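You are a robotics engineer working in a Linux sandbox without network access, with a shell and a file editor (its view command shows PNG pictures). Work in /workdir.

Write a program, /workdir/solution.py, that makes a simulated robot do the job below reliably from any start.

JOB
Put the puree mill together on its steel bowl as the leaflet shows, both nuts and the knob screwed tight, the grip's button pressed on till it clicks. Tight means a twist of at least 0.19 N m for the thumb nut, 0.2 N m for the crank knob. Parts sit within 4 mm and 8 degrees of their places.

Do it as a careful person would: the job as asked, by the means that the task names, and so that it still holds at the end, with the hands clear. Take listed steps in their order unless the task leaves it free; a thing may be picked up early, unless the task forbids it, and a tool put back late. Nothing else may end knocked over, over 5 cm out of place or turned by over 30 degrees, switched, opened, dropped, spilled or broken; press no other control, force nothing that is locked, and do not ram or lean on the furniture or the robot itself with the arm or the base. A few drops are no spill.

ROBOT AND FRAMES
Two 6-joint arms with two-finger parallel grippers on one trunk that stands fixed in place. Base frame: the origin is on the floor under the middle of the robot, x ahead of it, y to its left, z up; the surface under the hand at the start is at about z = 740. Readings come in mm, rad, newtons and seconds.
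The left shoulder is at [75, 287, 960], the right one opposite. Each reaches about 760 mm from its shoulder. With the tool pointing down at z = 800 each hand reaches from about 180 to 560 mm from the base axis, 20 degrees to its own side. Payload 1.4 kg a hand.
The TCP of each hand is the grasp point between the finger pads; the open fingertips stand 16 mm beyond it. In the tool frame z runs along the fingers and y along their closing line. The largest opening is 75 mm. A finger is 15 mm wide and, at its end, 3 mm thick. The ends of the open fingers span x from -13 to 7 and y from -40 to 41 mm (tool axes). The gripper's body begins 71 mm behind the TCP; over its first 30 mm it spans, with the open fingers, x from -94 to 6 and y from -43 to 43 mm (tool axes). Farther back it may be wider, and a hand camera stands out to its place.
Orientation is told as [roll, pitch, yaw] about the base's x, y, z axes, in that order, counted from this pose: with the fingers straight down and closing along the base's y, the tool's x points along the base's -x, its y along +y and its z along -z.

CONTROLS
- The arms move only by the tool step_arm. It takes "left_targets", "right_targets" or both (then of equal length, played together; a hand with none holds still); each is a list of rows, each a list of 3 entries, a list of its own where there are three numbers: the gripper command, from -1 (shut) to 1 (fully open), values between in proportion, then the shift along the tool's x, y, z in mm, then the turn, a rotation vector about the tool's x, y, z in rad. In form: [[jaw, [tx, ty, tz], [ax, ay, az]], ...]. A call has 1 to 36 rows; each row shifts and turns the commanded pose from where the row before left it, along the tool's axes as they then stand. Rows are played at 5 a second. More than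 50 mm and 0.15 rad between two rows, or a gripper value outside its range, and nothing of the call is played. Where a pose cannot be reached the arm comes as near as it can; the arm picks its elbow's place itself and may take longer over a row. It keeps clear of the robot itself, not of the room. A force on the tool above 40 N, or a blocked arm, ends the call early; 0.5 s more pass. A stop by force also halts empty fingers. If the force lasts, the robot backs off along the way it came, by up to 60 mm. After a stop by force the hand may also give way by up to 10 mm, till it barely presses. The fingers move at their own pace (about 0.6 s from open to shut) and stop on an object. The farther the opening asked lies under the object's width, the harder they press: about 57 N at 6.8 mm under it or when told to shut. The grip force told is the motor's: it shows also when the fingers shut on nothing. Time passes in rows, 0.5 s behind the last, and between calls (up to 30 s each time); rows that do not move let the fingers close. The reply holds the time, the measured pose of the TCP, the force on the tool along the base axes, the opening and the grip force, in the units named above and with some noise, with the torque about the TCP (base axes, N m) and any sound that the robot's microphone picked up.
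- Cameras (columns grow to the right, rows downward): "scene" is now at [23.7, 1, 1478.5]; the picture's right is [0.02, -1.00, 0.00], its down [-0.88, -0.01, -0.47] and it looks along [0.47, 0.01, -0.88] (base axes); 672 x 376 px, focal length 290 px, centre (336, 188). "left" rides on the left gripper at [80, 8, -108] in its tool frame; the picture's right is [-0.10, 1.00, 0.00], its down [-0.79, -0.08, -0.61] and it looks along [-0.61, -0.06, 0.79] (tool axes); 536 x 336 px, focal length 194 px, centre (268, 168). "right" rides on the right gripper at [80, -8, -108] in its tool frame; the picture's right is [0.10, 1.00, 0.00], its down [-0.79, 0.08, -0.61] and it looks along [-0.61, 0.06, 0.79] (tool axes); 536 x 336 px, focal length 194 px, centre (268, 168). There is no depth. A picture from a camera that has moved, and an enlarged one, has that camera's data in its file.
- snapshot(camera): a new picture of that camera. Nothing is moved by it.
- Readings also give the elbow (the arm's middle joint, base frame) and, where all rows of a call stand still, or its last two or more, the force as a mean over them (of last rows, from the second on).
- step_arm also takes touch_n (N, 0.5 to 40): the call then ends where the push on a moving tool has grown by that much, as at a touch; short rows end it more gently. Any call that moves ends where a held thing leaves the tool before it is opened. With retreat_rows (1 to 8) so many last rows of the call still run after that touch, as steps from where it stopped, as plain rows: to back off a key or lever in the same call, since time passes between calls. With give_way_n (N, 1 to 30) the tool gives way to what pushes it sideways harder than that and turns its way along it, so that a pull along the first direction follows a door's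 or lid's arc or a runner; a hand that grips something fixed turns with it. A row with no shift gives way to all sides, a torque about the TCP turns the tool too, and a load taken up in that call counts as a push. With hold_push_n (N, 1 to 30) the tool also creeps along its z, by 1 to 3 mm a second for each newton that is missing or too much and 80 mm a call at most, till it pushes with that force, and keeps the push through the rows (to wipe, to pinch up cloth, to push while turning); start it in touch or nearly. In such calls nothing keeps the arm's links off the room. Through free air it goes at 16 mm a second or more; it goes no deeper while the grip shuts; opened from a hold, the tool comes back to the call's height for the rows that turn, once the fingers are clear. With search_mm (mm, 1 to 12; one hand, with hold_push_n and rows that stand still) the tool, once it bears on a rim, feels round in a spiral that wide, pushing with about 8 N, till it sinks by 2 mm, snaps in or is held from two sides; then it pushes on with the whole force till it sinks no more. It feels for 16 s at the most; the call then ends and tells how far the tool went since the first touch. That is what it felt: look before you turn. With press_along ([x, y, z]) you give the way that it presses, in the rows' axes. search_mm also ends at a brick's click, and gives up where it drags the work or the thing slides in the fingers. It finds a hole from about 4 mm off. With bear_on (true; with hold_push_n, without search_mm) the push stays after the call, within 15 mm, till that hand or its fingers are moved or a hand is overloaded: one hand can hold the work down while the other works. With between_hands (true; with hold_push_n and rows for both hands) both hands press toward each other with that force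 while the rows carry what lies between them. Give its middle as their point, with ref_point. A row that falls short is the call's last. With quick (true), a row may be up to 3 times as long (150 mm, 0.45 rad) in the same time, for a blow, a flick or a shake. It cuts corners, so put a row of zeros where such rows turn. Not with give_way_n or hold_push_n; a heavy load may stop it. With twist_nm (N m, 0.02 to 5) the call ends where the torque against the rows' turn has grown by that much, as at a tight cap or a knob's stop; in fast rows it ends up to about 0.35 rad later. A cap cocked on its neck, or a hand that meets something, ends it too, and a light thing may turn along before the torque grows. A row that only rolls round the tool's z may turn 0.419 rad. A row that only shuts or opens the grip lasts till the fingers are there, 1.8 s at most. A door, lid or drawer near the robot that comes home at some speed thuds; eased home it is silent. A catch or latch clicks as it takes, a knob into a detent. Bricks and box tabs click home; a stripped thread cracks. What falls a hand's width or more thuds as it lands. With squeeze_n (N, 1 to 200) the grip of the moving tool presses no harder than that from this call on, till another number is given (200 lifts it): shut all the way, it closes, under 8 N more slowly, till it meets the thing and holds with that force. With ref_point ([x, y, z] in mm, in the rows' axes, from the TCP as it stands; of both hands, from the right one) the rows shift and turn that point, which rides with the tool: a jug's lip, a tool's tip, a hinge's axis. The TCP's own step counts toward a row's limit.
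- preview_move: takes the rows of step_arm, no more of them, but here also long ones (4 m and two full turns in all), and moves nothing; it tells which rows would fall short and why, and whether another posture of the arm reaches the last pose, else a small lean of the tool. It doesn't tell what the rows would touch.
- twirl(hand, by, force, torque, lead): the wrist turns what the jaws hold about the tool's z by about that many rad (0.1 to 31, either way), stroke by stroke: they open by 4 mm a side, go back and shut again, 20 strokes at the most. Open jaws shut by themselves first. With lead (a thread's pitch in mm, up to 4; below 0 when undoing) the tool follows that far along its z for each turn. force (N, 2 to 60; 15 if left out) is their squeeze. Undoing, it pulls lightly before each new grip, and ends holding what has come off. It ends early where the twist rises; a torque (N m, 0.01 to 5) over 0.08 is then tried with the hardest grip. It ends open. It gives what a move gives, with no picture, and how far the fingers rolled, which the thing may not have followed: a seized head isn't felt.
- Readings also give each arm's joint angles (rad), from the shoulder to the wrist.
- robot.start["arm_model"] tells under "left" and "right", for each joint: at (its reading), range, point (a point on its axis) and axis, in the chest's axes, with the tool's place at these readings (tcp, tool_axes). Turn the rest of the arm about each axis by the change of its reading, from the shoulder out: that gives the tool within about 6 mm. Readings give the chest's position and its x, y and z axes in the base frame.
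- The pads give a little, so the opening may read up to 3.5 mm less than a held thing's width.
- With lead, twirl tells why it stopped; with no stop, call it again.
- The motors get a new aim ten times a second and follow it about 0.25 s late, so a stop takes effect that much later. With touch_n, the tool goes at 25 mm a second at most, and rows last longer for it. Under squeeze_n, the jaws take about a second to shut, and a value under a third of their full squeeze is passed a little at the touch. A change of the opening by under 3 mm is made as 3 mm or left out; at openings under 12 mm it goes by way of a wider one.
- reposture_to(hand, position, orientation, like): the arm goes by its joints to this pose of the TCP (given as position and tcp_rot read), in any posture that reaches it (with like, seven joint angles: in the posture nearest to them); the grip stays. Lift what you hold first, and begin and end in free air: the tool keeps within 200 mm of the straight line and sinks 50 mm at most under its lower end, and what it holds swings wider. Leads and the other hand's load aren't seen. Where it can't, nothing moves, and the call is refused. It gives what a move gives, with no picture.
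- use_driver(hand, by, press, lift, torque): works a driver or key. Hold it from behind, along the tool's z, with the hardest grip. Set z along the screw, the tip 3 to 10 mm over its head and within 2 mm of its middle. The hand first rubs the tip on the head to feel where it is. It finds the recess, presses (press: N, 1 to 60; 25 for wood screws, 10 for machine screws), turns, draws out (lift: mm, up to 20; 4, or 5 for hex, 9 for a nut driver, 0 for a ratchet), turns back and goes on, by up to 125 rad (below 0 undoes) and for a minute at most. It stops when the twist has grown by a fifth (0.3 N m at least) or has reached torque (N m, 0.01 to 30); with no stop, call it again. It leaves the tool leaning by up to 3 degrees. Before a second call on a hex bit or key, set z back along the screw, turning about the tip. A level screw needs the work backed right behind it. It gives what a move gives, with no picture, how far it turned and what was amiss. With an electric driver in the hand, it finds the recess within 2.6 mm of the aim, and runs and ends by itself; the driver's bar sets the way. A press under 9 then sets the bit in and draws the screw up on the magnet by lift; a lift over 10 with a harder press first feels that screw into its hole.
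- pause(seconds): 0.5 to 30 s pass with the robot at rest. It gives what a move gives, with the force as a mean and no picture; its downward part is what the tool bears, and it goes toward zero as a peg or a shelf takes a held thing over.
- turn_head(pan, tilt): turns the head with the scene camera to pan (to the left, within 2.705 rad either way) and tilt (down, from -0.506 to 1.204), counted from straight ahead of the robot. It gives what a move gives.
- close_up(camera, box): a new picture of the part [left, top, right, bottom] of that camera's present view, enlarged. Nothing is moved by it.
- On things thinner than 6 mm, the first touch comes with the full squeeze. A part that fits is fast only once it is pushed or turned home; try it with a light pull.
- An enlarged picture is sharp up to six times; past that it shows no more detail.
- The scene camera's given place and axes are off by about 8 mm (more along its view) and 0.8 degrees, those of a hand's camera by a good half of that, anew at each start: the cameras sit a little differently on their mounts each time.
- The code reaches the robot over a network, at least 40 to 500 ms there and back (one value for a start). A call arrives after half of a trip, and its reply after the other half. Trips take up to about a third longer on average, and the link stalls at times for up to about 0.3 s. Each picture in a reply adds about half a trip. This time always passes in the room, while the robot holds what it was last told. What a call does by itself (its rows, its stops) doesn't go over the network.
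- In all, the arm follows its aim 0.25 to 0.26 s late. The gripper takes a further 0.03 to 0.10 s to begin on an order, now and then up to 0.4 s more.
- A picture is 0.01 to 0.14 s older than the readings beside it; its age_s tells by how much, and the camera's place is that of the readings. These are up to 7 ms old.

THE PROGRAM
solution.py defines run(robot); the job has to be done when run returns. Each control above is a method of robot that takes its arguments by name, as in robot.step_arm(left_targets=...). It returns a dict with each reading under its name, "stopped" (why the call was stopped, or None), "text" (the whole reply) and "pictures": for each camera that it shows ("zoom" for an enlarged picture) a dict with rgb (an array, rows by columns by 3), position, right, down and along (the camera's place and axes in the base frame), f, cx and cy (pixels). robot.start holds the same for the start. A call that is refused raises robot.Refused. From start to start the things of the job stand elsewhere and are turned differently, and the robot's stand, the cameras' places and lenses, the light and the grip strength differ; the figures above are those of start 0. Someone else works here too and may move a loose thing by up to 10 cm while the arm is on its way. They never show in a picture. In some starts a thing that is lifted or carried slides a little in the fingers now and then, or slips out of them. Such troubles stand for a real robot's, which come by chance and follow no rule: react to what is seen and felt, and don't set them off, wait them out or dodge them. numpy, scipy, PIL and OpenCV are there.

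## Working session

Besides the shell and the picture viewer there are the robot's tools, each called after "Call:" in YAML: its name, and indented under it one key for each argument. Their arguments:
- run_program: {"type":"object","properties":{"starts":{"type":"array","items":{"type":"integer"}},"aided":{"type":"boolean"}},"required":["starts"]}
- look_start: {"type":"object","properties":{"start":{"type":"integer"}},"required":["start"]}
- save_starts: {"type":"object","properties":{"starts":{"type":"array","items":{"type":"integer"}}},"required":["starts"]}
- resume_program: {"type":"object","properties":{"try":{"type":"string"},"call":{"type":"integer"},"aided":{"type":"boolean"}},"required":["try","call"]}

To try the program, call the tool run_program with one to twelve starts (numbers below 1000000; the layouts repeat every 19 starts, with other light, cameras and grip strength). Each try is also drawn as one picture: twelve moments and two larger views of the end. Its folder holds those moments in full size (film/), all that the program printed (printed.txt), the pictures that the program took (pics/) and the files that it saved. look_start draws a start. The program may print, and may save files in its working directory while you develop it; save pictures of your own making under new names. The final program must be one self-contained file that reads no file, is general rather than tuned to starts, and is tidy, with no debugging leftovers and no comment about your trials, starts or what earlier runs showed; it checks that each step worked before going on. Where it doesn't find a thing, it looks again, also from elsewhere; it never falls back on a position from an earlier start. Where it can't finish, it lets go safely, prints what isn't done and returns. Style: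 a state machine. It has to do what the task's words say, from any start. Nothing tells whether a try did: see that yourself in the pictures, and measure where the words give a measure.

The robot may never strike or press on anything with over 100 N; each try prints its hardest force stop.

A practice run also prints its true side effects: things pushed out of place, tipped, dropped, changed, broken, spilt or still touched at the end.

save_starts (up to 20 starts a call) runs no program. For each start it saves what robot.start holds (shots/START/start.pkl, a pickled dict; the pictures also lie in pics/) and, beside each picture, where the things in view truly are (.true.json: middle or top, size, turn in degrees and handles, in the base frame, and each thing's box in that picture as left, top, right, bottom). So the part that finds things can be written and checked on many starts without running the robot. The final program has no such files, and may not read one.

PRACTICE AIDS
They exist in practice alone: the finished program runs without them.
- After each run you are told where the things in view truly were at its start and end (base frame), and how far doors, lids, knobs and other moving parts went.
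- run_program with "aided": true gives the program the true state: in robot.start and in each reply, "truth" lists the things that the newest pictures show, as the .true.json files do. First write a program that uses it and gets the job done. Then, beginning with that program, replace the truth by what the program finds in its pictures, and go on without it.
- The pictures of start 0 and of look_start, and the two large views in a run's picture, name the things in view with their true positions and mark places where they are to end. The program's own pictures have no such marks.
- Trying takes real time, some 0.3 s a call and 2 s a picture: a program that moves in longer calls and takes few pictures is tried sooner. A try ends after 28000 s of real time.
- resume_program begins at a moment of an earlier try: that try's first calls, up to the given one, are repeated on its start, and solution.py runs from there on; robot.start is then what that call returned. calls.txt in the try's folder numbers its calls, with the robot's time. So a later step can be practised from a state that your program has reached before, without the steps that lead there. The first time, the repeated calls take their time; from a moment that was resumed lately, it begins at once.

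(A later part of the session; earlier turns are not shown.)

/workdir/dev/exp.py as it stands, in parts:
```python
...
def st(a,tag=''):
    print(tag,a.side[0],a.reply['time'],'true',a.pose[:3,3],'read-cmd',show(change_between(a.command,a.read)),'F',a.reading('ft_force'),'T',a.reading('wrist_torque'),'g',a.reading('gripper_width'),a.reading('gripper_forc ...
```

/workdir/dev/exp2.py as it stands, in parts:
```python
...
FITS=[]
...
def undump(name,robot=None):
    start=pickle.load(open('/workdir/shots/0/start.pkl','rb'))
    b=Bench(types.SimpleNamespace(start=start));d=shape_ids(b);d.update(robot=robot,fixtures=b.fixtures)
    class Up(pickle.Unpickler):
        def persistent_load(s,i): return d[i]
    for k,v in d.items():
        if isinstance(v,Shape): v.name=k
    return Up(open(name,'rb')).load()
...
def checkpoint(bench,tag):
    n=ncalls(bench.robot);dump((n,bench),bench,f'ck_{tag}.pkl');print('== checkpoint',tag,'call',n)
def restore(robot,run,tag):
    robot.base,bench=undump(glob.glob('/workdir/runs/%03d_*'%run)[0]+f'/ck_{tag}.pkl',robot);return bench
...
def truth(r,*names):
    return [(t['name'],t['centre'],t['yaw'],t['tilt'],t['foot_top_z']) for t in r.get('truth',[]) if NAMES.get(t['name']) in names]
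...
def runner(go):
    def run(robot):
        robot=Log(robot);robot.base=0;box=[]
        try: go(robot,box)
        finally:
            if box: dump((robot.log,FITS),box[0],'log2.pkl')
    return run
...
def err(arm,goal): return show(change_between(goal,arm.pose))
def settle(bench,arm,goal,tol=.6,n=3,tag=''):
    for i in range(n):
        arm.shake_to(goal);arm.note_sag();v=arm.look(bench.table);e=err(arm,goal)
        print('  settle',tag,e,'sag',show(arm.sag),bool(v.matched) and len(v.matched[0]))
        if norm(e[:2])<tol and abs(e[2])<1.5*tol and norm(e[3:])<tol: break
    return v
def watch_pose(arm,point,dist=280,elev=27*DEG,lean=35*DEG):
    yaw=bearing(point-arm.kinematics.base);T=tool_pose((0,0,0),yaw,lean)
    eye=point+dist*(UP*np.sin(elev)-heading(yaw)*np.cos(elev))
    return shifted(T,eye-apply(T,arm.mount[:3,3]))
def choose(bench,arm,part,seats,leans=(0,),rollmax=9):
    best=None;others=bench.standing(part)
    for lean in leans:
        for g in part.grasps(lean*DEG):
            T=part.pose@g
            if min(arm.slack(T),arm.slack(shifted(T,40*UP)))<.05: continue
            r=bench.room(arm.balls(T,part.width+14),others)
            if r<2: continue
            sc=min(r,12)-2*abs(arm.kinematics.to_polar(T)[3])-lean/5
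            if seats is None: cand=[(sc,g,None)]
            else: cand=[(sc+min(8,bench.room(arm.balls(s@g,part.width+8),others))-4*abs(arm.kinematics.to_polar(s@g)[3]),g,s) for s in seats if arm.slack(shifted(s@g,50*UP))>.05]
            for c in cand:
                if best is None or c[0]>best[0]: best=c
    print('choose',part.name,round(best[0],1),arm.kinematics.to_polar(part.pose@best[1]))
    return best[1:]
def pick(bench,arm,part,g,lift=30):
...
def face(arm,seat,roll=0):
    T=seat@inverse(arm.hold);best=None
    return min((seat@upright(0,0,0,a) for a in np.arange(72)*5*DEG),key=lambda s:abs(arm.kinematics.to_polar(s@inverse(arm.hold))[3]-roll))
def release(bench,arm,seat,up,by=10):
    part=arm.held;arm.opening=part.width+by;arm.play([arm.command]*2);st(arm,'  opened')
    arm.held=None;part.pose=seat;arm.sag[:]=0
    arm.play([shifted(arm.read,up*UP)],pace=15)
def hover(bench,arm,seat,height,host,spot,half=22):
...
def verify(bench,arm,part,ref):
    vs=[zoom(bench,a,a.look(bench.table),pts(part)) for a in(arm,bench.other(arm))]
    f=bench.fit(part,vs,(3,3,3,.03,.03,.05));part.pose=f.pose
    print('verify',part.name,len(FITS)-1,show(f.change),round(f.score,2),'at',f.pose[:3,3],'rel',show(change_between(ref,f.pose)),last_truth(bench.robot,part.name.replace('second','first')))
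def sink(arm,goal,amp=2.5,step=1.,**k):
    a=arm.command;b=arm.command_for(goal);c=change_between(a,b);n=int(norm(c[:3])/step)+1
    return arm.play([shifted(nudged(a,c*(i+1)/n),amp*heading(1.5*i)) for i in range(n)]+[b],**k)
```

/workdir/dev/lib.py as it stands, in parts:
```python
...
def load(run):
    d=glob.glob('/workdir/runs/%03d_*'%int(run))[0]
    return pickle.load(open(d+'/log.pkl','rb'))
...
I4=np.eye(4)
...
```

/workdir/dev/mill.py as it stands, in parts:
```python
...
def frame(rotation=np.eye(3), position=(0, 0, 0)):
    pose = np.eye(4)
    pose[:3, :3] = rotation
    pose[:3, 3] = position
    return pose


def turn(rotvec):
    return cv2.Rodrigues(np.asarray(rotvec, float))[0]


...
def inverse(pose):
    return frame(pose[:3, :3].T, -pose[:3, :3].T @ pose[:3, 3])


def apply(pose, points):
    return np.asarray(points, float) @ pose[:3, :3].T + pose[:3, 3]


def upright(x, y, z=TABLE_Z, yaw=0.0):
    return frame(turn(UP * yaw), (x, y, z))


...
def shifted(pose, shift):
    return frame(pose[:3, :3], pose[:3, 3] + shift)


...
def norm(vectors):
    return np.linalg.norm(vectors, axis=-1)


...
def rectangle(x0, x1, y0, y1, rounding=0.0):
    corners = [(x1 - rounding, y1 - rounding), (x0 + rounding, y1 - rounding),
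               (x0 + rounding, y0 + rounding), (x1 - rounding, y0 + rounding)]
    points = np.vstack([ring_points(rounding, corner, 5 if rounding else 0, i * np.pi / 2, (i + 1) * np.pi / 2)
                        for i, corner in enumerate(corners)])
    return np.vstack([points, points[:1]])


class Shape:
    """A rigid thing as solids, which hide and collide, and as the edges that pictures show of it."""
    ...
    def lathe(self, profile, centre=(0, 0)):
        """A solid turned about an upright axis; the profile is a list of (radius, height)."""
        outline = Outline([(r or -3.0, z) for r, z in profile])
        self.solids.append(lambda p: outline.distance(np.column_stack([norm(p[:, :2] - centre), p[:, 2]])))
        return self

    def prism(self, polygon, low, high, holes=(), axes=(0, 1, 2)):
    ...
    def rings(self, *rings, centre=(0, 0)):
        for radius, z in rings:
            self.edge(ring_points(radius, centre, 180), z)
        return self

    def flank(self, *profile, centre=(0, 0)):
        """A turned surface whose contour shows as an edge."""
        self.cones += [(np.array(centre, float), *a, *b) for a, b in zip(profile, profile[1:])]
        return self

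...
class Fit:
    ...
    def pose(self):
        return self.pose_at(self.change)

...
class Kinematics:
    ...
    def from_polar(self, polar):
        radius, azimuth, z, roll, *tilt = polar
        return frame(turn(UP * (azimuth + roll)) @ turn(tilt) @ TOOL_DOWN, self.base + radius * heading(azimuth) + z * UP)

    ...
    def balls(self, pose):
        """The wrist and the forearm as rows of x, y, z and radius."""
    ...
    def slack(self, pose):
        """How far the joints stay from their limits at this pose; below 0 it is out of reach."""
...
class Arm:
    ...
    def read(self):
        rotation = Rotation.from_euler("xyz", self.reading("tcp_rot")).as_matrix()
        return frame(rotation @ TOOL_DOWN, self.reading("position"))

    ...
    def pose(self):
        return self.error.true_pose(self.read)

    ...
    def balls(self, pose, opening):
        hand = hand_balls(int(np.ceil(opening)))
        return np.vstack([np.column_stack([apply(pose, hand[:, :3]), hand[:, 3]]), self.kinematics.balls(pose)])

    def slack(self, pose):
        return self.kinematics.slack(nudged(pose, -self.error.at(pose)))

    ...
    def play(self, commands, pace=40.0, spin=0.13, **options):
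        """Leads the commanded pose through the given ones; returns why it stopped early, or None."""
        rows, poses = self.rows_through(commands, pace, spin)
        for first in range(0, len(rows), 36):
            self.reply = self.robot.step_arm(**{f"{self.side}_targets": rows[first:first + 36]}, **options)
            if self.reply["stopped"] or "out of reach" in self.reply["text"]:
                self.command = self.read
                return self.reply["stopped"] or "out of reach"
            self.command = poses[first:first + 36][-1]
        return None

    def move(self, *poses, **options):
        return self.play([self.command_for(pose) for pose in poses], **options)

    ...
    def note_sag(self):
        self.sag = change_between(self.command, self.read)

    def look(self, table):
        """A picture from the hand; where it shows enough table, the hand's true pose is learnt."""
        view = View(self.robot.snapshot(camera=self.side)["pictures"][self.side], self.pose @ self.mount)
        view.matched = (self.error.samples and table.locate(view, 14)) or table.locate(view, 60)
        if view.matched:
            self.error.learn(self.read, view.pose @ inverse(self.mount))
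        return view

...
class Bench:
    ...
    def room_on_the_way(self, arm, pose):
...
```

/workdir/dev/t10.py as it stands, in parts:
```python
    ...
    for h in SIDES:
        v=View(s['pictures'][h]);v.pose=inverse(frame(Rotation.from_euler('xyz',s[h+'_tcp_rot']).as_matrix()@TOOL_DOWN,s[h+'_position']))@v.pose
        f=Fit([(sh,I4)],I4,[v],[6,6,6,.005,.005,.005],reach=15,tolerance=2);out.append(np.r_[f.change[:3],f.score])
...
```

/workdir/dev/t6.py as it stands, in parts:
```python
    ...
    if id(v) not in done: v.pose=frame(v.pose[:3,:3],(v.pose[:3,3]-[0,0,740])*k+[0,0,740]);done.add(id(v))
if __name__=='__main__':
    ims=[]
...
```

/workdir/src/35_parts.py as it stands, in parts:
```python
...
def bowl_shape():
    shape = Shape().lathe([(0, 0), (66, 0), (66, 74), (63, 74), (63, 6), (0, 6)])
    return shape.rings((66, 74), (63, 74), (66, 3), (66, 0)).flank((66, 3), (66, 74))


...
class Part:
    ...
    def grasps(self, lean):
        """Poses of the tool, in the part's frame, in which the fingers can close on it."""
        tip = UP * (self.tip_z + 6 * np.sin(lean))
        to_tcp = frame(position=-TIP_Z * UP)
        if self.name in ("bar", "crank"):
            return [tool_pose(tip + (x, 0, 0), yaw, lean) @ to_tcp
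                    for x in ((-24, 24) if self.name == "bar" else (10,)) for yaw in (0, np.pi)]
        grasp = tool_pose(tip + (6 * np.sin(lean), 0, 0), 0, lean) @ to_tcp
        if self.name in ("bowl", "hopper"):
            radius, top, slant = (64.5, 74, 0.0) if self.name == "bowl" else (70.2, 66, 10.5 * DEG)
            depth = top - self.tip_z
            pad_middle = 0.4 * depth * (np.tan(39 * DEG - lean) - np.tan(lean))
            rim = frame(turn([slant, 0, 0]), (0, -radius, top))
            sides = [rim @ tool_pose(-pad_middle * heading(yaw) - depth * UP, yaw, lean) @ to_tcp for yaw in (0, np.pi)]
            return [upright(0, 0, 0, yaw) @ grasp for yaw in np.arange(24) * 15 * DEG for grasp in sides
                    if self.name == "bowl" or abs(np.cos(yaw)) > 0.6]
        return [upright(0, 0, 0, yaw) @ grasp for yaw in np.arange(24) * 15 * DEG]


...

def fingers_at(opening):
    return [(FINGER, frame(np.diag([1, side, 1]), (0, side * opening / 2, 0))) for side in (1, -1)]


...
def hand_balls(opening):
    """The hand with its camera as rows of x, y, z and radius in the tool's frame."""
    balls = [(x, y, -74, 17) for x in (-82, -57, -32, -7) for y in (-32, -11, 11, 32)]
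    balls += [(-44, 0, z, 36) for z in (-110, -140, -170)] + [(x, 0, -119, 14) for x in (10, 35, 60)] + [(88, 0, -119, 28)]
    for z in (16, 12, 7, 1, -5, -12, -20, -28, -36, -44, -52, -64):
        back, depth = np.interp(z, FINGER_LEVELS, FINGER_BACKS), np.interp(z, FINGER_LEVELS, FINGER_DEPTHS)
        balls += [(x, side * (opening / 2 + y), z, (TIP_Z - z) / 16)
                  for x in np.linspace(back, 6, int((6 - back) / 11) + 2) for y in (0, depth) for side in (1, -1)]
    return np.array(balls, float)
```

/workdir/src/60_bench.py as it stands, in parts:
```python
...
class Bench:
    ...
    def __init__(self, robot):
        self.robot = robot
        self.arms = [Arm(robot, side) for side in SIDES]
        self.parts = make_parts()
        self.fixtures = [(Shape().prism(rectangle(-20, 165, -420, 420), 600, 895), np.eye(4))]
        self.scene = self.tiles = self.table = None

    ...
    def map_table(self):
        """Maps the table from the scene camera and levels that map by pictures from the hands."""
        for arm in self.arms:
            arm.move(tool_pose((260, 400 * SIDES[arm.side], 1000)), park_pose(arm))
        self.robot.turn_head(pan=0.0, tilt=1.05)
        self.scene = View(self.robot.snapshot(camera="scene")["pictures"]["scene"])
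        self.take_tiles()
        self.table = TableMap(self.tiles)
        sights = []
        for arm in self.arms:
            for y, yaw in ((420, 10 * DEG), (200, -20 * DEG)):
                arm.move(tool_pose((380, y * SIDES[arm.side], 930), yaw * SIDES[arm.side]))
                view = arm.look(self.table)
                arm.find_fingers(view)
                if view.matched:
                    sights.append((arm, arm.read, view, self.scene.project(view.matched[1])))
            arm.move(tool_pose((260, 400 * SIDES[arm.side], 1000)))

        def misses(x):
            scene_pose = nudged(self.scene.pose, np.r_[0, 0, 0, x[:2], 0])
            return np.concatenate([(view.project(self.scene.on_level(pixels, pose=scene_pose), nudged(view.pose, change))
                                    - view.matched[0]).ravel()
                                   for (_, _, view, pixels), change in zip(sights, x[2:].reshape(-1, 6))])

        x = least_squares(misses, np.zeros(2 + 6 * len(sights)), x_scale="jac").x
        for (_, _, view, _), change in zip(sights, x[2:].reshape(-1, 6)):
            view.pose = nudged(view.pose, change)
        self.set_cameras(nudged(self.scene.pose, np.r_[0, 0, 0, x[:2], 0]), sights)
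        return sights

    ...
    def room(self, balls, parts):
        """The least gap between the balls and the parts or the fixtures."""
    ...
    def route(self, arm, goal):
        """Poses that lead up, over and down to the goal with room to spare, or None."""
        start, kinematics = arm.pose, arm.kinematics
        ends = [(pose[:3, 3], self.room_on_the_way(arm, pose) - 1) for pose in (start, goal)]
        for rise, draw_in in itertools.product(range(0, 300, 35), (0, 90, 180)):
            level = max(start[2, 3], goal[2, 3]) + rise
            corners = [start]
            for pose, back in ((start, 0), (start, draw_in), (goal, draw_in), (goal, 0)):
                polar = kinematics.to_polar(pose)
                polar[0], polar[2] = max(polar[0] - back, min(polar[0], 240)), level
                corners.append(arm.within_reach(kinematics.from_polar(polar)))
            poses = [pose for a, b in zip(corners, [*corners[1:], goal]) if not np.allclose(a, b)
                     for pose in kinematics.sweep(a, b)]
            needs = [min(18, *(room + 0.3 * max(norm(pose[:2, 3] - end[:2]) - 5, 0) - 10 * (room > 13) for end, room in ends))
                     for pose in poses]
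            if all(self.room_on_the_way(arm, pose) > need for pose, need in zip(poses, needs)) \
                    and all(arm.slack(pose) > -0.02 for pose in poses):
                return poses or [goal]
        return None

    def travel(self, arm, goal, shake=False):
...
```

View /workdir/m.png

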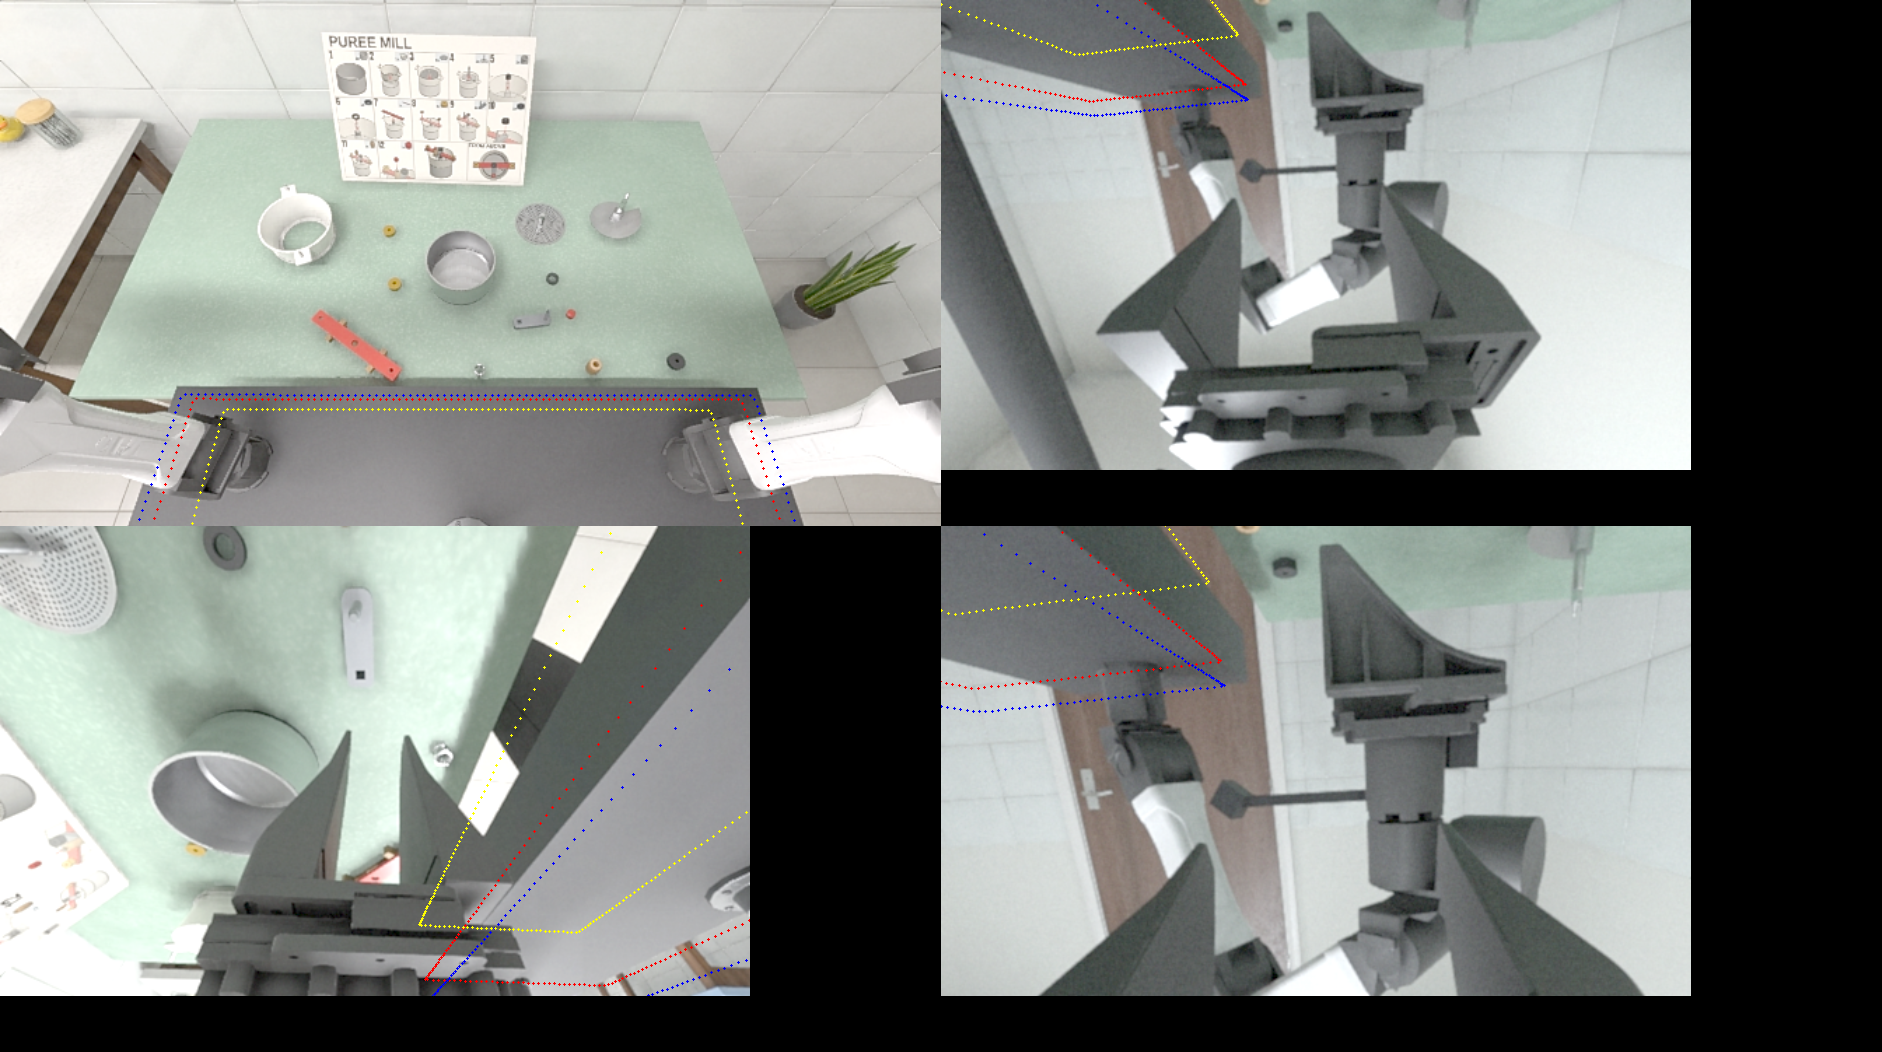

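```bash
cd /workdir; python3 - <<'E'
s=open('src/60_bench.py').read()
s=s.replace("self.fixtures = [(Shape().prism(rectangle(-20, 165, -420, 420), 600, 895), np.eye(4))]","self.fixtures = [(trunk_shape(), np.eye(4))]")
open('src/60_bench.py','w').write(s)
s=open('src/35_parts.py').read()
s=s.replace("(88, 0, -119, 28)","(88, 0, -119, 22)").replace("tip = UP * (self.tip_z + 6 * np.sin(lean))","tip = UP * (self.tip_z + 6 * abs(np.sin(lean)))")
s=s.replace('''def fingers_at''','''def trunk_shape():
    shape = Shape().prism(rectangle(-20, 163, -435, 435), TABLE_Z, 858)
    for side in SIDES.values():
        shape.lathe([(0, 858), (50, 858), (50, 1000), (0, 1000)], (60, 300 * side))
    return shape


def fingers_at''')
s=s.replace('''    shape = Shape().lathe([(0, 0), (66, 0), (66, 74), (63, 74), (63, 6), (0, 6)])
    return shape.rings((66, 74), (63, 74), (66, 3), (66, 0)).flank((66, 3), (66, 74))''','''    shape = Shape().lathe([(0, 0), (63, 0), (66, 5), (66, 74), (63, 74), (63, 9), (59, 5), (0, 5)])
    return shape.rings((66, 74), (63, 74), (66, 5), (63, 0), (59, 5)).flank((66, 5), (66, 74))''')
open('src/35_parts.py','w').write(s)
E
cat > solution.py <<'E'
import sys; sys.path.insert(0,'/workdir/dev')
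from exp2 import *
def go(robot,box):
    b=restore(robot,8,'paddle');box.append(b);L,R=b.arms;p=b.parts
    for name,z in(('spring',37.8),('collar',52.3)):
        part=p[name];g,_=choose(b,R,part,None,(0,-12));pick(b,R,part,g)
        seat=face(R,p['paddle'].pose@upright(0,0,z),-.9 if name=='spring' else 0)
        seat=hover(b,R,seat,96-z+18,p['paddle'],apply(p['paddle'].pose,[0,0,84]));T=seat@inverse(R.hold)
        settle(b,R,shifted(T,(90-z)*UP),.7,2);sink(R,shifted(T,-5*UP),step=2);st(R,'down');print(err(R,T));R.look(b.table);print(err(R,T))
        release(b,R,seat,75);verify(b,R,part,seat)
        checkpoint(b,name)
    R.opening=75;b.travel(R,watch_pose(R,np.r_[355,10,890.]))
    part=p['bar'];H=p['hopper'].pose
    g,seat=choose(b,L,part,[H@upright(0,0,66,a) for a in(0,np.pi)]);pick(b,L,part,g)
    seat=hover(b,L,seat,50,p['hopper'],H[:3,3]+70*UP,100);T=seat@inverse(L.hold)
    settle(b,L,shifted(T,24*UP),.5,3);sink(L,shifted(T,-8*UP),step=1.5);st(L,'down');print(err(L,T));L.look(b.table);print(err(L,T))
    checkpoint(b,'bardown')
    release(b,L,seat,60);verify(b,L,part,seat)
    checkpoint(b,'bar')
run=runner(go)
E
```

```text
(no output)
```

Call:
resume_program:
  try: "008_start0"
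  call: 139
  aided: true

```text
start 0: the program crashed; ended at 261 s after 1 calls; force stops 0; side effects: none; picture: runs/010_start0/film.png
truly, at the start (base frame, mm): mill bowl middle [409.0, 15.0, 777.0], turned -110.0 degrees; mill hopper middle [498.0, 348.0, 782.0], turned -159.0 degrees; sieve disc middle [540.0, -158.0, 757.0], turned 81.0 degrees; mill paddle middle [549.0, -321.0, 788.0], turned -41.0 degrees; mill spring middle [216.0, -21.0, 747.0], turned 135.0 degrees; thrust collar middle [404.0, -171.0, 743.0], turned 120.0 degrees; cross bar middle [261.0, 206.0, 757.0], turned -125.0 degrees; mill crank middle [310.0, -121.0, 767.0], turned -83.0 degrees; wooden grip middle [220.0, -223.0, 757.0], turned -119.0 degrees; thumb nut middle [387.0, 147.0, 747.0], turned -9.0 degrees; thumb nut middle [514.0, 171.0, 747.0], turned -157.0 degrees; crank knob middle [233.0, -377.0, 747.0], turned 168.0 degrees; grip button middle [325.0, -198.0, 747.0], turned -38.0 degrees; bar rest middle [261.0, 206.0, 747.0], turned -125.0 degrees
truly, at the end (base frame, mm): mill bowl middle [355.0, 6.0, 777.0], turned -111.0 degrees; mill hopper middle [355.0, 7.0, 842.0], turned 84.0 degrees; sieve disc middle [356.0, 8.0, 820.0], turned 106.0 degrees; mill paddle middle [356.0, 8.0, 854.0], turned 54.0 degrees; mill spring middle [216.0, -21.0, 747.0], turned 135.0 degrees; thrust collar middle [404.0, -171.0, 743.0], turned 120.0 degrees; cross bar middle [261.0, 206.0, 757.0], turned -125.0 degrees; mill crank middle [310.0, -121.0, 767.0], turned -83.0 degrees; wooden grip middle [220.0, -223.0, 757.0], turned -119.0 degrees; thumb nut middle [387.0, 147.0, 747.0], turned -9.0 degrees; thumb nut middle [514.0, 171.0, 747.0], turned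 -157.0 degrees; crank knob middle [233.0, -377.0, 747.0], turned 168.0 degrees; grip button middle [325.0, -198.0, 747.0], turned -38.0 degrees; bar rest middle [261.0, 206.0, 747.0], turned -125.0 degrees; leaflet middle [749.0, 81.0, 873.0], turned -92.0 degrees
choose spring 8.3 [321.08   1.05 759.9   -2.1   -0.     0.21  -0.  ]
Traceback (most recent call last):
  File "/workdir/dev/exp2.py", line 53, in run
    try: go(robot,box)
         ~~^^^^^^^^^^^
  File "solution.py", line 6, in go
    part=p[name];g,_=choose(b,R,part,None,(0,-12));pick(b,R,part,g)
                                                   ~~~~^^^^^^^^^^^^
  File "/workdir/dev/exp2.py", line 96, in pick
    bench.travel(arm,arm.within_reach(shifted(part.pose@g,up*UP)))
    ~~~~~~~~~~~~^^^^^^^^^^^^^^^^^^^^^^^^^^^^^^^^^^^^^^^^^^^^^^^^^^
  File "/workdir/dev/mill.py", line 1134, in travel
    raise Setback(f"the {arm.side} arm finds no free way")
mill.Setback: the right arm finds no free way
```

```bash
cd /workdir/dev; cat > t11.py <<'E'
from exp2 import *
log,F=undump('../runs/010_start0/log2.pkl');print(truth(log[0][2],'paddle','disc'))
log,F=undump('../runs/008_start0/log2.pkl')
for e in log[-8:]: print(e[0],truth(e[2],'paddle'))
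n,b=undump('../runs/008_start0/ck_paddle.pkl');L,R=b.arms;part=b.parts['spring']
g,_=choose(b,R,part,None,(0,-12));R.opening=32
goal=shifted(part.pose@g,25*UP)
for T in (R.pose,goal):
  for z in range(0,200,20): print(z,round(b.room_on_the_way(R,shifted(T,z*UP)),1),round(R.slack(shifted(T,z*UP)),2),end=' | ')
  print()
E
python3 t11.py
```

```text
[('sieve disc', [356.0, 8.0, 820.0], 106.0, 0, [803.0, 838.0]), ('mill paddle', [356.0, 8.0, 854.0], 54.0, 0, [806.0, 902.0])]
step_arm [('mill paddle', [354.0, 7.0, 854.0], 85.0, 0, [806.0, 902.0])]
snapshot [('mill paddle', [354.0, 7.0, 854.0], 85.0, 0, [806.0, 902.0])]
step_arm [('mill paddle', [354.0, 7.0, 854.0], 85.0, 0, [806.0, 902.0])]
step_arm [('mill paddle', [354.0, 7.0, 854.0], 85.0, 0, [806.0, 902.0])]
snapshot [('mill paddle', [354.0, 7.0, 854.0], 85.0, 0, [806.0, 902.0])]
close_up [('mill paddle', [354.0, 7.0, 854.0], 85.0, 0, [806.0, 902.0])]
snapshot [('mill paddle', [354.0, 7.0, 854.0], 85.0, 0, [806.0, 902.0])]
close_up [('mill paddle', [354.0, 7.0, 854.0], 85.0, 0, [806.0, 902.0])]
choose spring 8.3 [321.08   1.05 759.9   -2.1   -0.     0.21  -0.  ]
0 15.4 0.36 | 20 9.6 0.27 | 40 -2.4 0.18 | 60 -9.9 0.08 | 80 -8.9 -0.03 | 100 1.0 -0.22 | 120 1.9 -1.0 | 140 10.5 -1.0 | 160 21.0 -1.0 | 180 27.5 -1.0 | 
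0 11.1 0.24 | 20 9.0 0.24 | 40 9.2 0.24 | 60 -1.2 0.24 | 80 -13.4 0.24 | 100 -23.0 0.24 | 120 -25.6 0.24 | 140 -22.3 0.24 | 160 -11.5 0.24 | 180 -7.8 0.24 | 
```

View /workdir/runs/010_start0/film.png

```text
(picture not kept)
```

```bash
cd /workdir; python3 - <<'E'
s=open('src/60_bench.py').read()
s=s.replace('''min(18, *(room + 0.3 * max(norm(pose[:2, 3] - end[:2]) - 5, 0) - 10 * (room > 13) for end, room in ends))''','''min(16, *(room + 0.3 * max(norm(pose[:2, 3] - end[:2]) - 5, 0) for end, room in ends))''')
s=s.replace("self.room_on_the_way(arm, pose) - 1) for","min(self.room_on_the_way(arm, pose) - 2, 3)) for")
open('src/60_bench.py','w').write(s)
s=open('dev/exp2.py').read()
s=s.replace("r=bench.room(arm.balls(T,part.width+14),others)","r=min(bench.room(arm.balls(shifted(T,z*UP),part.width+14),others) for z in range(0,160,20))")
s=s.replace("dist=280,elev=27*DEG,lean=35*DEG","dist=320,elev=25*DEG,lean=42*DEG")
s=s.replace('''by=10):''','''by=18):''').replace('''arm.sag[:]=0
    arm.play([shifted(arm.read,up*UP)],pace=15)''','''arm.note_sag()
    arm.move(shifted(arm.pose,up*UP),pace=15)''')
open('dev/exp2.py','w').write(s)
E
cat > dev/mock.py <<'E'
from exp2 import *
import exp2
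class MockRobot:
    Refused=RuntimeError
    def __init__(s,start):
        s.start=start;s.r={k:v for k,v in start.items() if k not in('pictures','truth')};s.r['text']='';s.r['stopped']=None
        s.T={h:frame(Rotation.from_euler('xyz',start[h+'_tcp_rot']).as_matrix()@TOOL_DOWN,start[h+'_position']) for h in SIDES}
    def out(s):
        for h,T in s.T.items(): s.r[h+'_position']=T[:3,3].copy();s.r[h+'_tcp_rot']=Rotation.from_matrix(T[:3,:3]@TOOL_DOWN).as_euler('xyz')
        return dict(s.r)
    def step_arm(s,**k):
        for h in SIDES:
            rows=k.get(h+'_targets',[])
            assert len(rows)<=36
            for j,t,a in rows:
                assert norm(np.array(t))<=50*(3 if k.get('quick') else 1) and norm(np.array(a))<=.15*(3 if k.get('quick') else 1)
                s.T[h]=s.T[h]@frame(turn(a),t);s.r[h+'_gripper_width']=(j+1)*37.5;s.r['time']+=.2
        s.r['time']=round(s.r['time']+.7,1)
        return s.out()
    def __getattr__(s,n): return lambda **k:s.out()
class FakeFit:
    def __init__(s,shapes,guess,views,spread,others=()): s.pose=guess;s.change=np.zeros(6);s.score=.7;s.seen=300;s.covariance=np.eye(6)*1e-4;FITS.append(0)
def patch():
    fake=types.SimpleNamespace(matched=([1],[1]),pose=I4)
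    mill.Fit=FakeFit;Arm.look=lambda *a:fake;mill.close_up=exp2.close_up=lambda *a,**k:fake;exp2.dump=lambda *a:None
if __name__=='__main__':
    patch();import runpy
    start=pickle.load(open('/workdir/shots/0/start.pkl','rb'));m=MockRobot(start)
    _r=exp2.restore
    def restore(robot,*a):
        b=_r(robot,*a)
        for arm in b.arms: m.T[arm.side]=arm.command;m.r[arm.side+'_gripper_width']=arm.opening
        return b
    exp2.restore=restore
    runpy.run_path('/workdir/solution.py')['run'](m)
E
cd dev; time python3 mock.py | grep -v "^  [hs]" | cut -c1-110
```

```text
choose spring 7.5 [321.08   1.05 759.9   -2.1   -0.     0.21  -0.  ]
pick spring fit 0 [0. 0. 0. 0. 0. 0.] 0.7
  closed r 16.8 true [218.44 -20.64 759.9 ] read-cmd [ 0.  0. -0. -0.  0. -0.] F [-0.4  0.6 -0.1] T [0.01 0.02
  lifted r 21.7 true [218.44 -20.64 789.9 ] read-cmd [ 0.  0. -0. -0.  0. -0.] F [-0.4  0.6 -0.1] T [0.01 0.02Traceback (most recent call last):
  File "/workdir/dev/mock.py", line 35, in <module>
    runpy.run_path('/workdir/solution.py')['run'](m)
    ~~~~~~~~~~~~~~~~~~~~~~~~~~~~~~~~~~~~~~~~~~~~~^^^
  File "/workdir/dev/exp2.py", line 53, in run
    try: go(robot,box)
         ~~^^^^^^^^^^^
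  File "/workdir/solution.py", line 8, in go
    seat=hover(b,R,seat,96-z+18,p['paddle'],apply(p['paddle'].pose,[0,0,84]));T=seat@inverse(R.hold)
  File "/workdir/dev/exp2.py", line 112, in hover
    bench.travel(arm,shifted(seat@inverse(arm.hold),height*UP),shake=True);arm.note_sag()
    ~~~~~~~~~~~~^^^^^^^^^^^^^^^^^^^^^^^^^^^^^^^^^^^^^^^^^^^^^^^^^^^^^^^^^^
  File "/workdir/dev/mill.py", line 1134, in travel
    raise Setback(f"the {arm.side} arm finds no free way")
mill.Setback: the right arm finds no free way

real	0m4.111s
user	0m4.228s
sys	0m0.064s
```

```bash
cd /workdir; python3 - <<'E'
s=open('solution.py').read()
s=s.replace("    for name,z in((","""    part=p['spring'];g,_=choose(b,R,part,None,(0,-12));pick(b,R,part,g);seat=face(R,upright(350,-300));T=seat@g
    b.travel(R,shifted(T,15*UP));R.look(b.table);R.move(shifted(T,-4*UP),pace=4);st(R,'put');print(err(R,T));release(b,R,seat,30,14)
    for name,z in((""").replace("-.9 if name=='spring' else 0","0")
open('solution.py','w').write(s)
E
cd dev; time python3 mock.py | grep -v "^  [hs]" | cut -c1-110
```

```text
choose spring 7.5 [321.08   1.05 759.9   -2.1   -0.     0.21  -0.  ]
pick spring fit 0 [0. 0. 0. 0. 0. 0.] 0.7
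  closed r 16.8 true [218.44 -20.64 759.9 ] read-cmd [ 0.  0. -0. -0.  0. -0.] F [-0.4  0.6 -0.1] T [0.01 0.02
  lifted r 21.7 true [218.44 -20.64 789.9 ] read-cmd [ 0.  0. -0. -0.  0. -0.] F [-0.4  0.6 -0.1] T [0.01 0.02
put r 27.5 true [ 352.08 -300.    755.9 ] read-cmd [-0.  0. -0.  0.  0. -0.] F [-0.4  0.6 -0.1] T [0.01 0.02 0
[ 0.  0. -4. -0.  0. -0.]
  opened r 28.6 true [ 352.08 -300.    755.9 ] read-cmd [-0.  0. -0.  0.  0. -0.] F [-0.4  0.6 -0.1] T [0.01 0
choose spring 14.4 [292.08  -0.   759.9    0.    -0.     0.21   0.  ]
pick spring fit 1 [0. 0. 0. 0. 0. 0.] 0.7
  closed r 36.4 true [ 352.08 -300.    759.9 ] read-cmd [-0.  0. -0.  0.  0. -0.] F [-0.4  0.6 -0.1] T [0.01 0
  lifted r 41.3 true [ 352.08 -300.    789.9 ] read-cmd [-0.  0. -0.  0.  0. -0.] F [-0.4  0.6 -0.1] T [0.01 0Traceback (most recent call last):
  File "/workdir/dev/mock.py", line 35, in <module>
    runpy.run_path('/workdir/solution.py')['run'](m)
    ~~~~~~~~~~~~~~~~~~~~~~~~~~~~~~~~~~~~~~~~~~~~~^^^
  File "/workdir/dev/exp2.py", line 53, in run
    try: go(robot,box)
         ~~^^^^^^^^^^^
  File "/workdir/solution.py", line 10, in go
    seat=hover(b,R,seat,96-z+18,p['paddle'],apply(p['paddle'].pose,[0,0,84]));T=seat@inverse(R.hold)
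  File "/workdir/dev/exp2.py", line 112, in hover
    bench.travel(arm,shifted(seat@inverse(arm.hold),height*UP),shake=True);arm.note_sag()
    ~~~~~~~~~~~~^^^^^^^^^^^^^^^^^^^^^^^^^^^^^^^^^^^^^^^^^^^^^^^^^^^^^^^^^^
  File "/workdir/dev/mill.py", line 1134, in travel
    raise Setback(f"the {arm.side} arm finds no free way")
mill.Setback: the right arm finds no free way

real	0m4.441s
user	0m4.588s
sys	0m0.054s
```

```bash
cd /workdir; sed -i 's#-lean/5#-abs(lean)/5#' dev/exp2.py; cd dev; time python3 mock.py | grep -v "^  [hs]" | cut -c1-70 | tail -12
```

```text
choose spring 2.7 [321.08   1.05 759.9   -2.1   -0.     0.21  -0.  ]
pick spring fit 0 [0. 0. 0. 0. 0. 0.] 0.7
  closed r 16.8 true [218.44 -20.64 759.9 ] read-cmd [ 0.  0. -0. -0. 
  lifted r 21.7 true [218.44 -20.64 789.9 ] read-cmd [ 0.  0. -0. -0. 
put r 27.5 true [ 352.08 -300.    755.9 ] read-cmd [-0.  0. -0.  0.  0
[ 0.  0. -4. -0.  0. -0.]
  opened r 28.6 true [ 352.08 -300.    755.9 ] read-cmd [-0.  0. -0.  
choose spring 12.0 [290.  -0. 759.   0.   0.   0.  -0.]
pick spring fit 1 [0. 0. 0. 0. 0. 0.] 0.7
  closed r 36.6 true [ 350. -300.  759.] read-cmd [-0.  0. -0.  0.  0.
  lifted r 41.5 true [ 350. -300.  789.] read-cmd [-0.  0. -0.  0.  0.
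Traceback (most recent call last):
  File "/workdir/dev/mock.py", line 35, in <module>
    runpy.run_path('/workdir/solution.py')['run'](m)
    ~~~~~~~~~~~~~~~~~~~~~~~~~~~~~~~~~~~~~~~~~~~~~^^^
  File "/workdir/dev/exp2.py", line 53, in run
    try: go(robot,box)
         ~~^^^^^^^^^^^
  File "/workdir/solution.py", line 10, in go
    seat=hover(b,R,seat,96-z+18,p['paddle'],apply(p['paddle'].pose,[0,0,84]));T=seat@inverse(R.hold)
  File "/workdir/dev/exp2.py", line 112, in hover
    bench.travel(arm,shifted(seat@inverse(arm.hold),height*UP),shake=True);arm.note_sag()
    ~~~~~~~~~~~~^^^^^^^^^^^^^^^^^^^^^^^^^^^^^^^^^^^^^^^^^^^^^^^^^^^^^^^^^^
  File "/workdir/dev/mill.py", line 1134, in travel
    raise Setback(f"the {arm.side} arm finds no free way")
mill.Setback: the right arm finds no free way

real	0m4.470s
user	0m4.631s
sys	0m0.037s
```

Call:
resume_program:
  try: "008_start0"
  call: 139
  aided: true

```text
start 0: the program crashed; ended at 308 s after 24 calls; force stops 0; side effects: mill spring is still touched; picture: runs/011_start0/film.png
truly, at the start (base frame, mm): mill bowl middle [409.0, 15.0, 777.0], turned -110.0 degrees; mill hopper middle [498.0, 348.0, 782.0], turned -159.0 degrees; sieve disc middle [540.0, -158.0, 757.0], turned 81.0 degrees; mill paddle middle [549.0, -321.0, 788.0], turned -41.0 degrees; mill spring middle [216.0, -21.0, 747.0], turned 135.0 degrees; thrust collar middle [404.0, -171.0, 743.0], turned 120.0 degrees; cross bar middle [261.0, 206.0, 757.0], turned -125.0 degrees; mill crank middle [310.0, -121.0, 767.0], turned -83.0 degrees; wooden grip middle [220.0, -223.0, 757.0], turned -119.0 degrees; thumb nut middle [387.0, 147.0, 747.0], turned -9.0 degrees; thumb nut middle [514.0, 171.0, 747.0],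 turned -157.0 degrees; crank knob middle [233.0, -377.0, 747.0], turned 168.0 degrees; grip button middle [325.0, -198.0, 747.0], turned -38.0 degrees; bar rest middle [261.0, 206.0, 747.0], turned -125.0 degrees
truly, at the end (base frame, mm): mill bowl middle [355.0, 6.0, 777.0], turned -111.0 degrees; mill hopper middle [355.0, 7.0, 842.0], turned 84.0 degrees; sieve disc middle [356.0, 8.0, 820.0], turned 106.0 degrees; mill paddle middle [356.0, 8.0, 854.0], turned 54.0 degrees; mill spring middle [351.0, -300.0, 779.0], turned -166.0 degrees; thrust collar middle [404.0, -171.0, 743.0], turned 120.0 degrees; cross bar middle [261.0, 206.0, 757.0], turned -125.0 degrees; mill crank middle [310.0, -121.0, 767.0], turned -83.0 degrees; wooden grip middle [220.0, -223.0, 757.0], turned -119.0 degrees; thumb nut middle [387.0, 147.0, 747.0], turned -9.0 degrees; thumb nut middle [514.0, 171.0, 747.0], turned -157.0 degrees; crank knob middle [233.0, -377.0, 747.0], turned 168.0 degrees; grip button middle [325.0, -198.0, 747.0], turned -38.0 degrees; bar rest middle [261.0, 206.0, 747.0], turned -125.0 degrees
choose spring 2.7 [321.08   1.05 759.9   -2.1   -0.     0.21  -0.  ]
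pick spring fit 0 [-0.62  0.2   0.    0.    0.    0.  ] 0.41
  settle grasp [ 0.7  -3.09 -1.62 -0.53 -0.83 -0.34] sag [-0.29 -2.41 -1.71 -0.35 -0.53 -0.08] 94
  settle grasp [-1.65  0.57 -0.61 -0.06 -0.04  0.29] sag [-0.84 -2.48 -2.41 -0.43 -0.58  0.1 ] 99
  closed r 276.9 true [217.29 -20.16 759.7 ] read-cmd [-0.64 -1.98 -2.01 -0.3  -0.57  0.21] F [-0.1 -0.7 -0.6] T [-0.05  0.    0.02] g 17.9 56.7
  lifted r 281.7 true [218.61 -21.44 789.77] read-cmd [-0.98 -2.7  -2.52 -0.45 -0.46  0.01] F [ 0.3 -0.4  0.2] T [-0.04 -0.01  0.02] g 17.9 56.7
put r 288.2 true [ 353.15 -298.42  760.64] read-cmd [ 0.07 -1.1   2.15  0.06 -0.68  0.04] F [-0.4  0.1  0.5] T [ 0.    0.03 -0.04] g 17.9 57.3
[ 1.07  1.58  0.74  0.5  -0.23  0.06]
  opened r 289.4 true [ 352.34 -298.93  759.67] read-cmd [-0.73 -1.6   1.25  0.05 -0.4   0.04] F [-1.1  0.7  0.3] T [-0.01  0.01 -0.02] g 31.9 0.1
choose spring 12.0 [290.  -0. 759.   0.   0.   0.  -0.]
pick spring fit 1 [-3.27 -1.42 -0.   -0.   -0.   -0.  ] 0.36
  settle grasp [ 1.56 -0.88 -0.57 -0.14  0.   -0.31] sag [-0.78 -2.08  0.68 -0.17 -0.21 -0.13] 625
  settle grasp [-0.88  0.87 -1.64 -0.12  0.16  0.14] sag [-1.53 -1.64 -1.18 -0.21 -0.22 -0.04] 753
  closed r 303.2 true [ 351.61 -297.12  757.26] read-cmd [-1.83 -1.84 -1.28 -0.21 -0.22 -0.04] F [ 1.4 -0.6  0.4] T [0.01 0.01 0.  ] g 17.9 57.1
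  lifted r 308.1 true [ 352.09 -297.05  789.  ] read-cmd [-2.21 -0.96 -1.1  -0.34  0.06  0.11] F [-1.5  0.1 -0.8] T [-0.02 -0.03 -0.01] g 17.9 57.3
Traceback (most recent call last):
  File "/workdir/dev/exp2.py", line 53, in run
    try: go(robot,box)
         ~~^^^^^^^^^^^
  File "solution.py", line 10, in go
    seat=hover(b,R,seat,96-z+18,p['paddle'],apply(p['paddle'].pose,[0,0,84]));T=seat@inverse(R.hold)
  File "/workdir/dev/exp2.py", line 112, in hover
    bench.travel(arm,shifted(seat@inverse(arm.hold),height*UP),shake=True);arm.note_sag()
    ~~~~~~~~~~~~^^^^^^^^^^^^^^^^^^^^^^^^^^^^^^^^^^^^^^^^^^^^^^^^^^^^^^^^^^
  File "/workdir/dev/mill.py", line 1134, in travel
    raise Setback(f"the {arm.side} arm finds no free way")
mill.Setback: the right arm finds no free way
```

```bash
cd /workdir; python3 - <<'E'
s=open('solution.py').read()
s=s.replace("part=p[name];g,_=choose(b,R,part,None,(0,-12))","part=p[name];g,_=choose(b,R,part,None,(12,))").replace("for a in(0,np.pi)]);pick(b,L","for a in(0,np.pi)],(0,12));pick(b,L")
open('solution.py','w').write(s)
E
cd dev; time python3 mock.py | grep -v "^  [hs]" | cut -c1-70 | tail -12; cat > t11.py <<'E'
from exp2 import *
n,b=undump('../runs/008_start0/ck_paddle.pkl')
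for arm in b.arms:
 for z in(895,915,935):
  print(arm.side,z,[max(r for r in range(300,600,5) if r==300 or arm.slack(arm.kinematics.from_polar([r,-.8*SIDES[arm.side],z,roll*DEG,0,0,0]))>0) for roll in range(-105,106,15)])
E
python3 t11.py
```

```text
== checkpoint collar call 168
choose bar 13.2 [219.85  -0.54 766.91   1.5   -0.    -0.     0.  ]
pick bar fit 9 [0. 0. 0. 0. 0. 0.] 0.7
  closed l 114.3 true [249.   187.8  766.91] read-cmd [-0.  0.  0.  0.
  lifted l 119.2 true [249.   187.8  796.91] read-cmd [-0.  0.  0.  0.
down l 141.1 true [358.9   32.29 871.16] read-cmd [-0.  0.  0.  0.  0.
[-0.  0. -8.  0.  0. -0.]
[-0.  0. -8.  0.  0. -0.]
== checkpoint bardown call 178
  opened l 142.2 true [358.9   32.29 871.16] read-cmd [-0.  0.  0.  0.
verify bar 12 [0. 0. 0. 0. 0. 0.] 0.7 at [356.46   8.42 866.16] rel [0
== checkpoint bar call 180
left 895 [505, 490, 480, 470, 460, 455, 455, 450, 455, 460, 465, 475, 485, 500, 510]
left 915 [490, 480, 470, 460, 450, 445, 445, 445, 445, 450, 455, 465, 480, 490, 500]
left 935 [475, 465, 455, 445, 435, 430, 430, 430, 430, 435, 445, 455, 465, 475, 485]
right 895 [490, 480, 470, 460, 450, 445, 440, 440, 440, 445, 455, 460, 470, 485, 495]
right 915 [480, 470, 455, 445, 440, 430, 430, 430, 430, 435, 440, 450, 460, 470, 480]
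right 935 [460, 450, 440, 430, 420, 415, 415, 410, 415, 415, 425, 430, 440, 455, 465]
real	0m2.765s
user	0m2.805s
sys	0m0.094s
```

Call:
resume_program:
  try: "008_start0"
  call: 139
  aided: true

```text
start 0: the program ran to its end; ended at 448 s after 98 calls; force stops 0; side effects: none; picture: runs/012_start0/film.png
truly, at the start (base frame, mm): mill bowl middle [409.0, 15.0, 777.0], turned -110.0 degrees; mill hopper middle [498.0, 348.0, 782.0], turned -159.0 degrees; sieve disc middle [540.0, -158.0, 757.0], turned 81.0 degrees; mill paddle middle [549.0, -321.0, 788.0], turned -41.0 degrees; mill spring middle [216.0, -21.0, 747.0], turned 135.0 degrees; thrust collar middle [404.0, -171.0, 743.0], turned 120.0 degrees; cross bar middle [261.0, 206.0, 757.0], turned -125.0 degrees; mill crank middle [310.0, -121.0, 767.0], turned -83.0 degrees; wooden grip middle [220.0, -223.0, 757.0], turned -119.0 degrees; thumb nut middle [387.0, 147.0, 747.0], turned -9.0 degrees; thumb nut middle [514.0, 171.0, 747.0], turned -157.0 degrees; crank knob middle [233.0, -377.0, 747.0], turned 168.0 degrees; grip button middle [325.0, -198.0, 747.0], turned -38.0 degrees; bar rest middle [261.0, 206.0, 747.0], turned -125.0 degrees
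truly, at the end (base frame, mm): mill bowl middle [355.0, 6.0, 777.0], turned -111.0 degrees; mill hopper middle [355.0, 7.0, 842.0], turned 84.0 degrees; sieve disc middle [356.0, 8.0, 820.0], turned 106.0 degrees; mill paddle middle [356.0, 8.0, 854.0], turned 54.0 degrees; mill spring middle [357.0, 9.0, 851.0], turned -122.0 degrees; thrust collar middle [357.0, 8.0, 862.0], turned 150.0 degrees; cross bar middle [356.0, 8.0, 869.0], turned 84.0 degrees; mill crank middle [310.0, -121.0, 767.0], turned -83.0 degrees; wooden grip middle [220.0, -223.0, 757.0], turned -119.0 degrees; thumb nut middle [387.0, 147.0, 747.0], turned -9.0 degrees; thumb nut middle [514.0, 171.0, 747.0], turned -157.0 degrees; crank knob middle [233.0, -377.0, 747.0], turned 168.0 degrees; bar rest middle [261.0, 206.0, 747.0], turned -125.0 degrees; leaflet middle [749.0, 81.0, 873.0], turned -92.0 degrees
19] sag [-2.84 -1.92 -3.75 -0.33  0.17 -0.15] 214
down r 381.2 true [355.67   8.37 876.7 ] read-cmd [-2.6  -1.6   1.45 -0.41  0.08  0.08] F [-0.9 -1.3  1.2] T [ 0.02 -0.02  0.01] g 24.1 57.2
[ 0.25  0.34  0.17 -0.09 -0.09  0.23]
[ 0.3   0.33  0.26 -0.1  -0.07  0.23]
  opened r 382.8 true [356.19   8.73 874.76] read-cmd [-2.1  -1.2  -0.65 -0.27 -0.2   0.01] F [-4.4 -5.2 -1.1] T [ 0.07  0.   -0.02] g 44.0 0.1
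verify collar 8 [-0.15 -0.55  0.07 -0.54 -0.59 -0.  ] 0.59 at [357.97  10.2  858.91] rel [0.41 0.4  0.07 0.76 0.24 0.01] [('thrust collar', [357.0, 9.0, 862.0], 150.0, 0, [859.0, 865.0])]
== checkpoint collar call 206
choose bar 12.6 [219.85  -0.54 766.91   1.5   -0.    -0.     0.  ]
pick bar fit 9 [-0.4   0.18 -0.    0.   -0.    0.  ] 0.78
  settle grasp [ 0.44  1.21 -0.82  0.32 -0.01  0.15] sag [-0.29  0.45 -0.66  0.37 -0.02 -0.03] 193
  settle grasp [-0.43  0.71 -0.02  0.1  -0.1   0.05] sag [-0.76  1.08 -0.37  0.41 -0.11  0.05] 202
  closed l 403.9 true [249.25 188.16 766.91] read-cmd [-0.46  0.48 -0.37  0.13 -0.1   0.05] F [ 0.3 -0.8  0.1] T [ 0.05  0.02 -0.01] g 25.2 56.8
  lifted l 408.7 true [249.05 186.95 797.16] read-cmd [-1.12 -0.   -0.11  0.39  0.21  0.05] F [-0.7 -0.2 -1.5] T [ 0.01 -0.01  0.  ] g 25.2 57.6
  held [0] 10 [-0.41  0.07  2.69  0.24  2.71  0.17] 0.66 357
  held [1] 10 [1.04 0.69 2.92 0.66 3.57 0.03] 0.82 466
  held [0, 1] 10 [-0.24 -0.06  2.42  0.93  3.34  0.35] 0.72 827
  host [0] 11 [ 0.16 -0.37 -0.  ] [-0.01 -0.04 -0.43] 0.76 478
  host [1] 11 [ 0.06 -0.31 -0.  ] [-0.08  0.05  0.04] 0.62 909
  host [0, 1] 11 [ 0.12 -0.37 -0.01] [-0.09  0.06 -0.04] 0.65 1358
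  settle  [ 0.26  1.46 -0.86  0.12  0.   -0.16] sag [-0.07  0.29 -2.11  0.45  0.12 -0.02] 136
  settle  [-0.07  0.94 -0.33  0.07  0.09  0.3 ] sag [ 0.    0.84 -2.36  0.48  0.25  0.21] 140
  settle  [-0.46 -0.67  0.63 -0.1  -0.19  0.03] sag [-0.85  0.   -1.42  0.28  0.1   0.12] 124
down l 443.4 true [359.99  33.03 891.39] read-cmd [ 0.21  0.12 16.61 -0.22 -0.6   0.3 ] F [-1.  -0.1  6. ] T [-0.15  0.03  0.  ] g 24.9 57.0
[ 1.13  0.04  9.88 -0.47 -0.71  0.17]
[ 0.81 -0.13 11.01 -0.6  -0.81 -0.03]
== checkpoint bardown call 231
  opened l 445.0 true [358.75  33.77 878.67] read-cmd [-0.69  1.02  2.61  0.51  0.26  0.24] F [-0.7  0.9  0.5] T [0.04 0.03 0.04] g 44.0 0.0
verify bar 12 [ 1.   -0.25 -0.44  0.13  0.01  0.15] 0.71 at [356.83   9.1  865.7 ] rel [ 0.35  0.97 -0.45  0.    0.13  0.15] [('cross bar', [356.0, 8.0, 869.0], 84.0, 0, [866.0, 872.0])]
== checkpoint bar call 237
```

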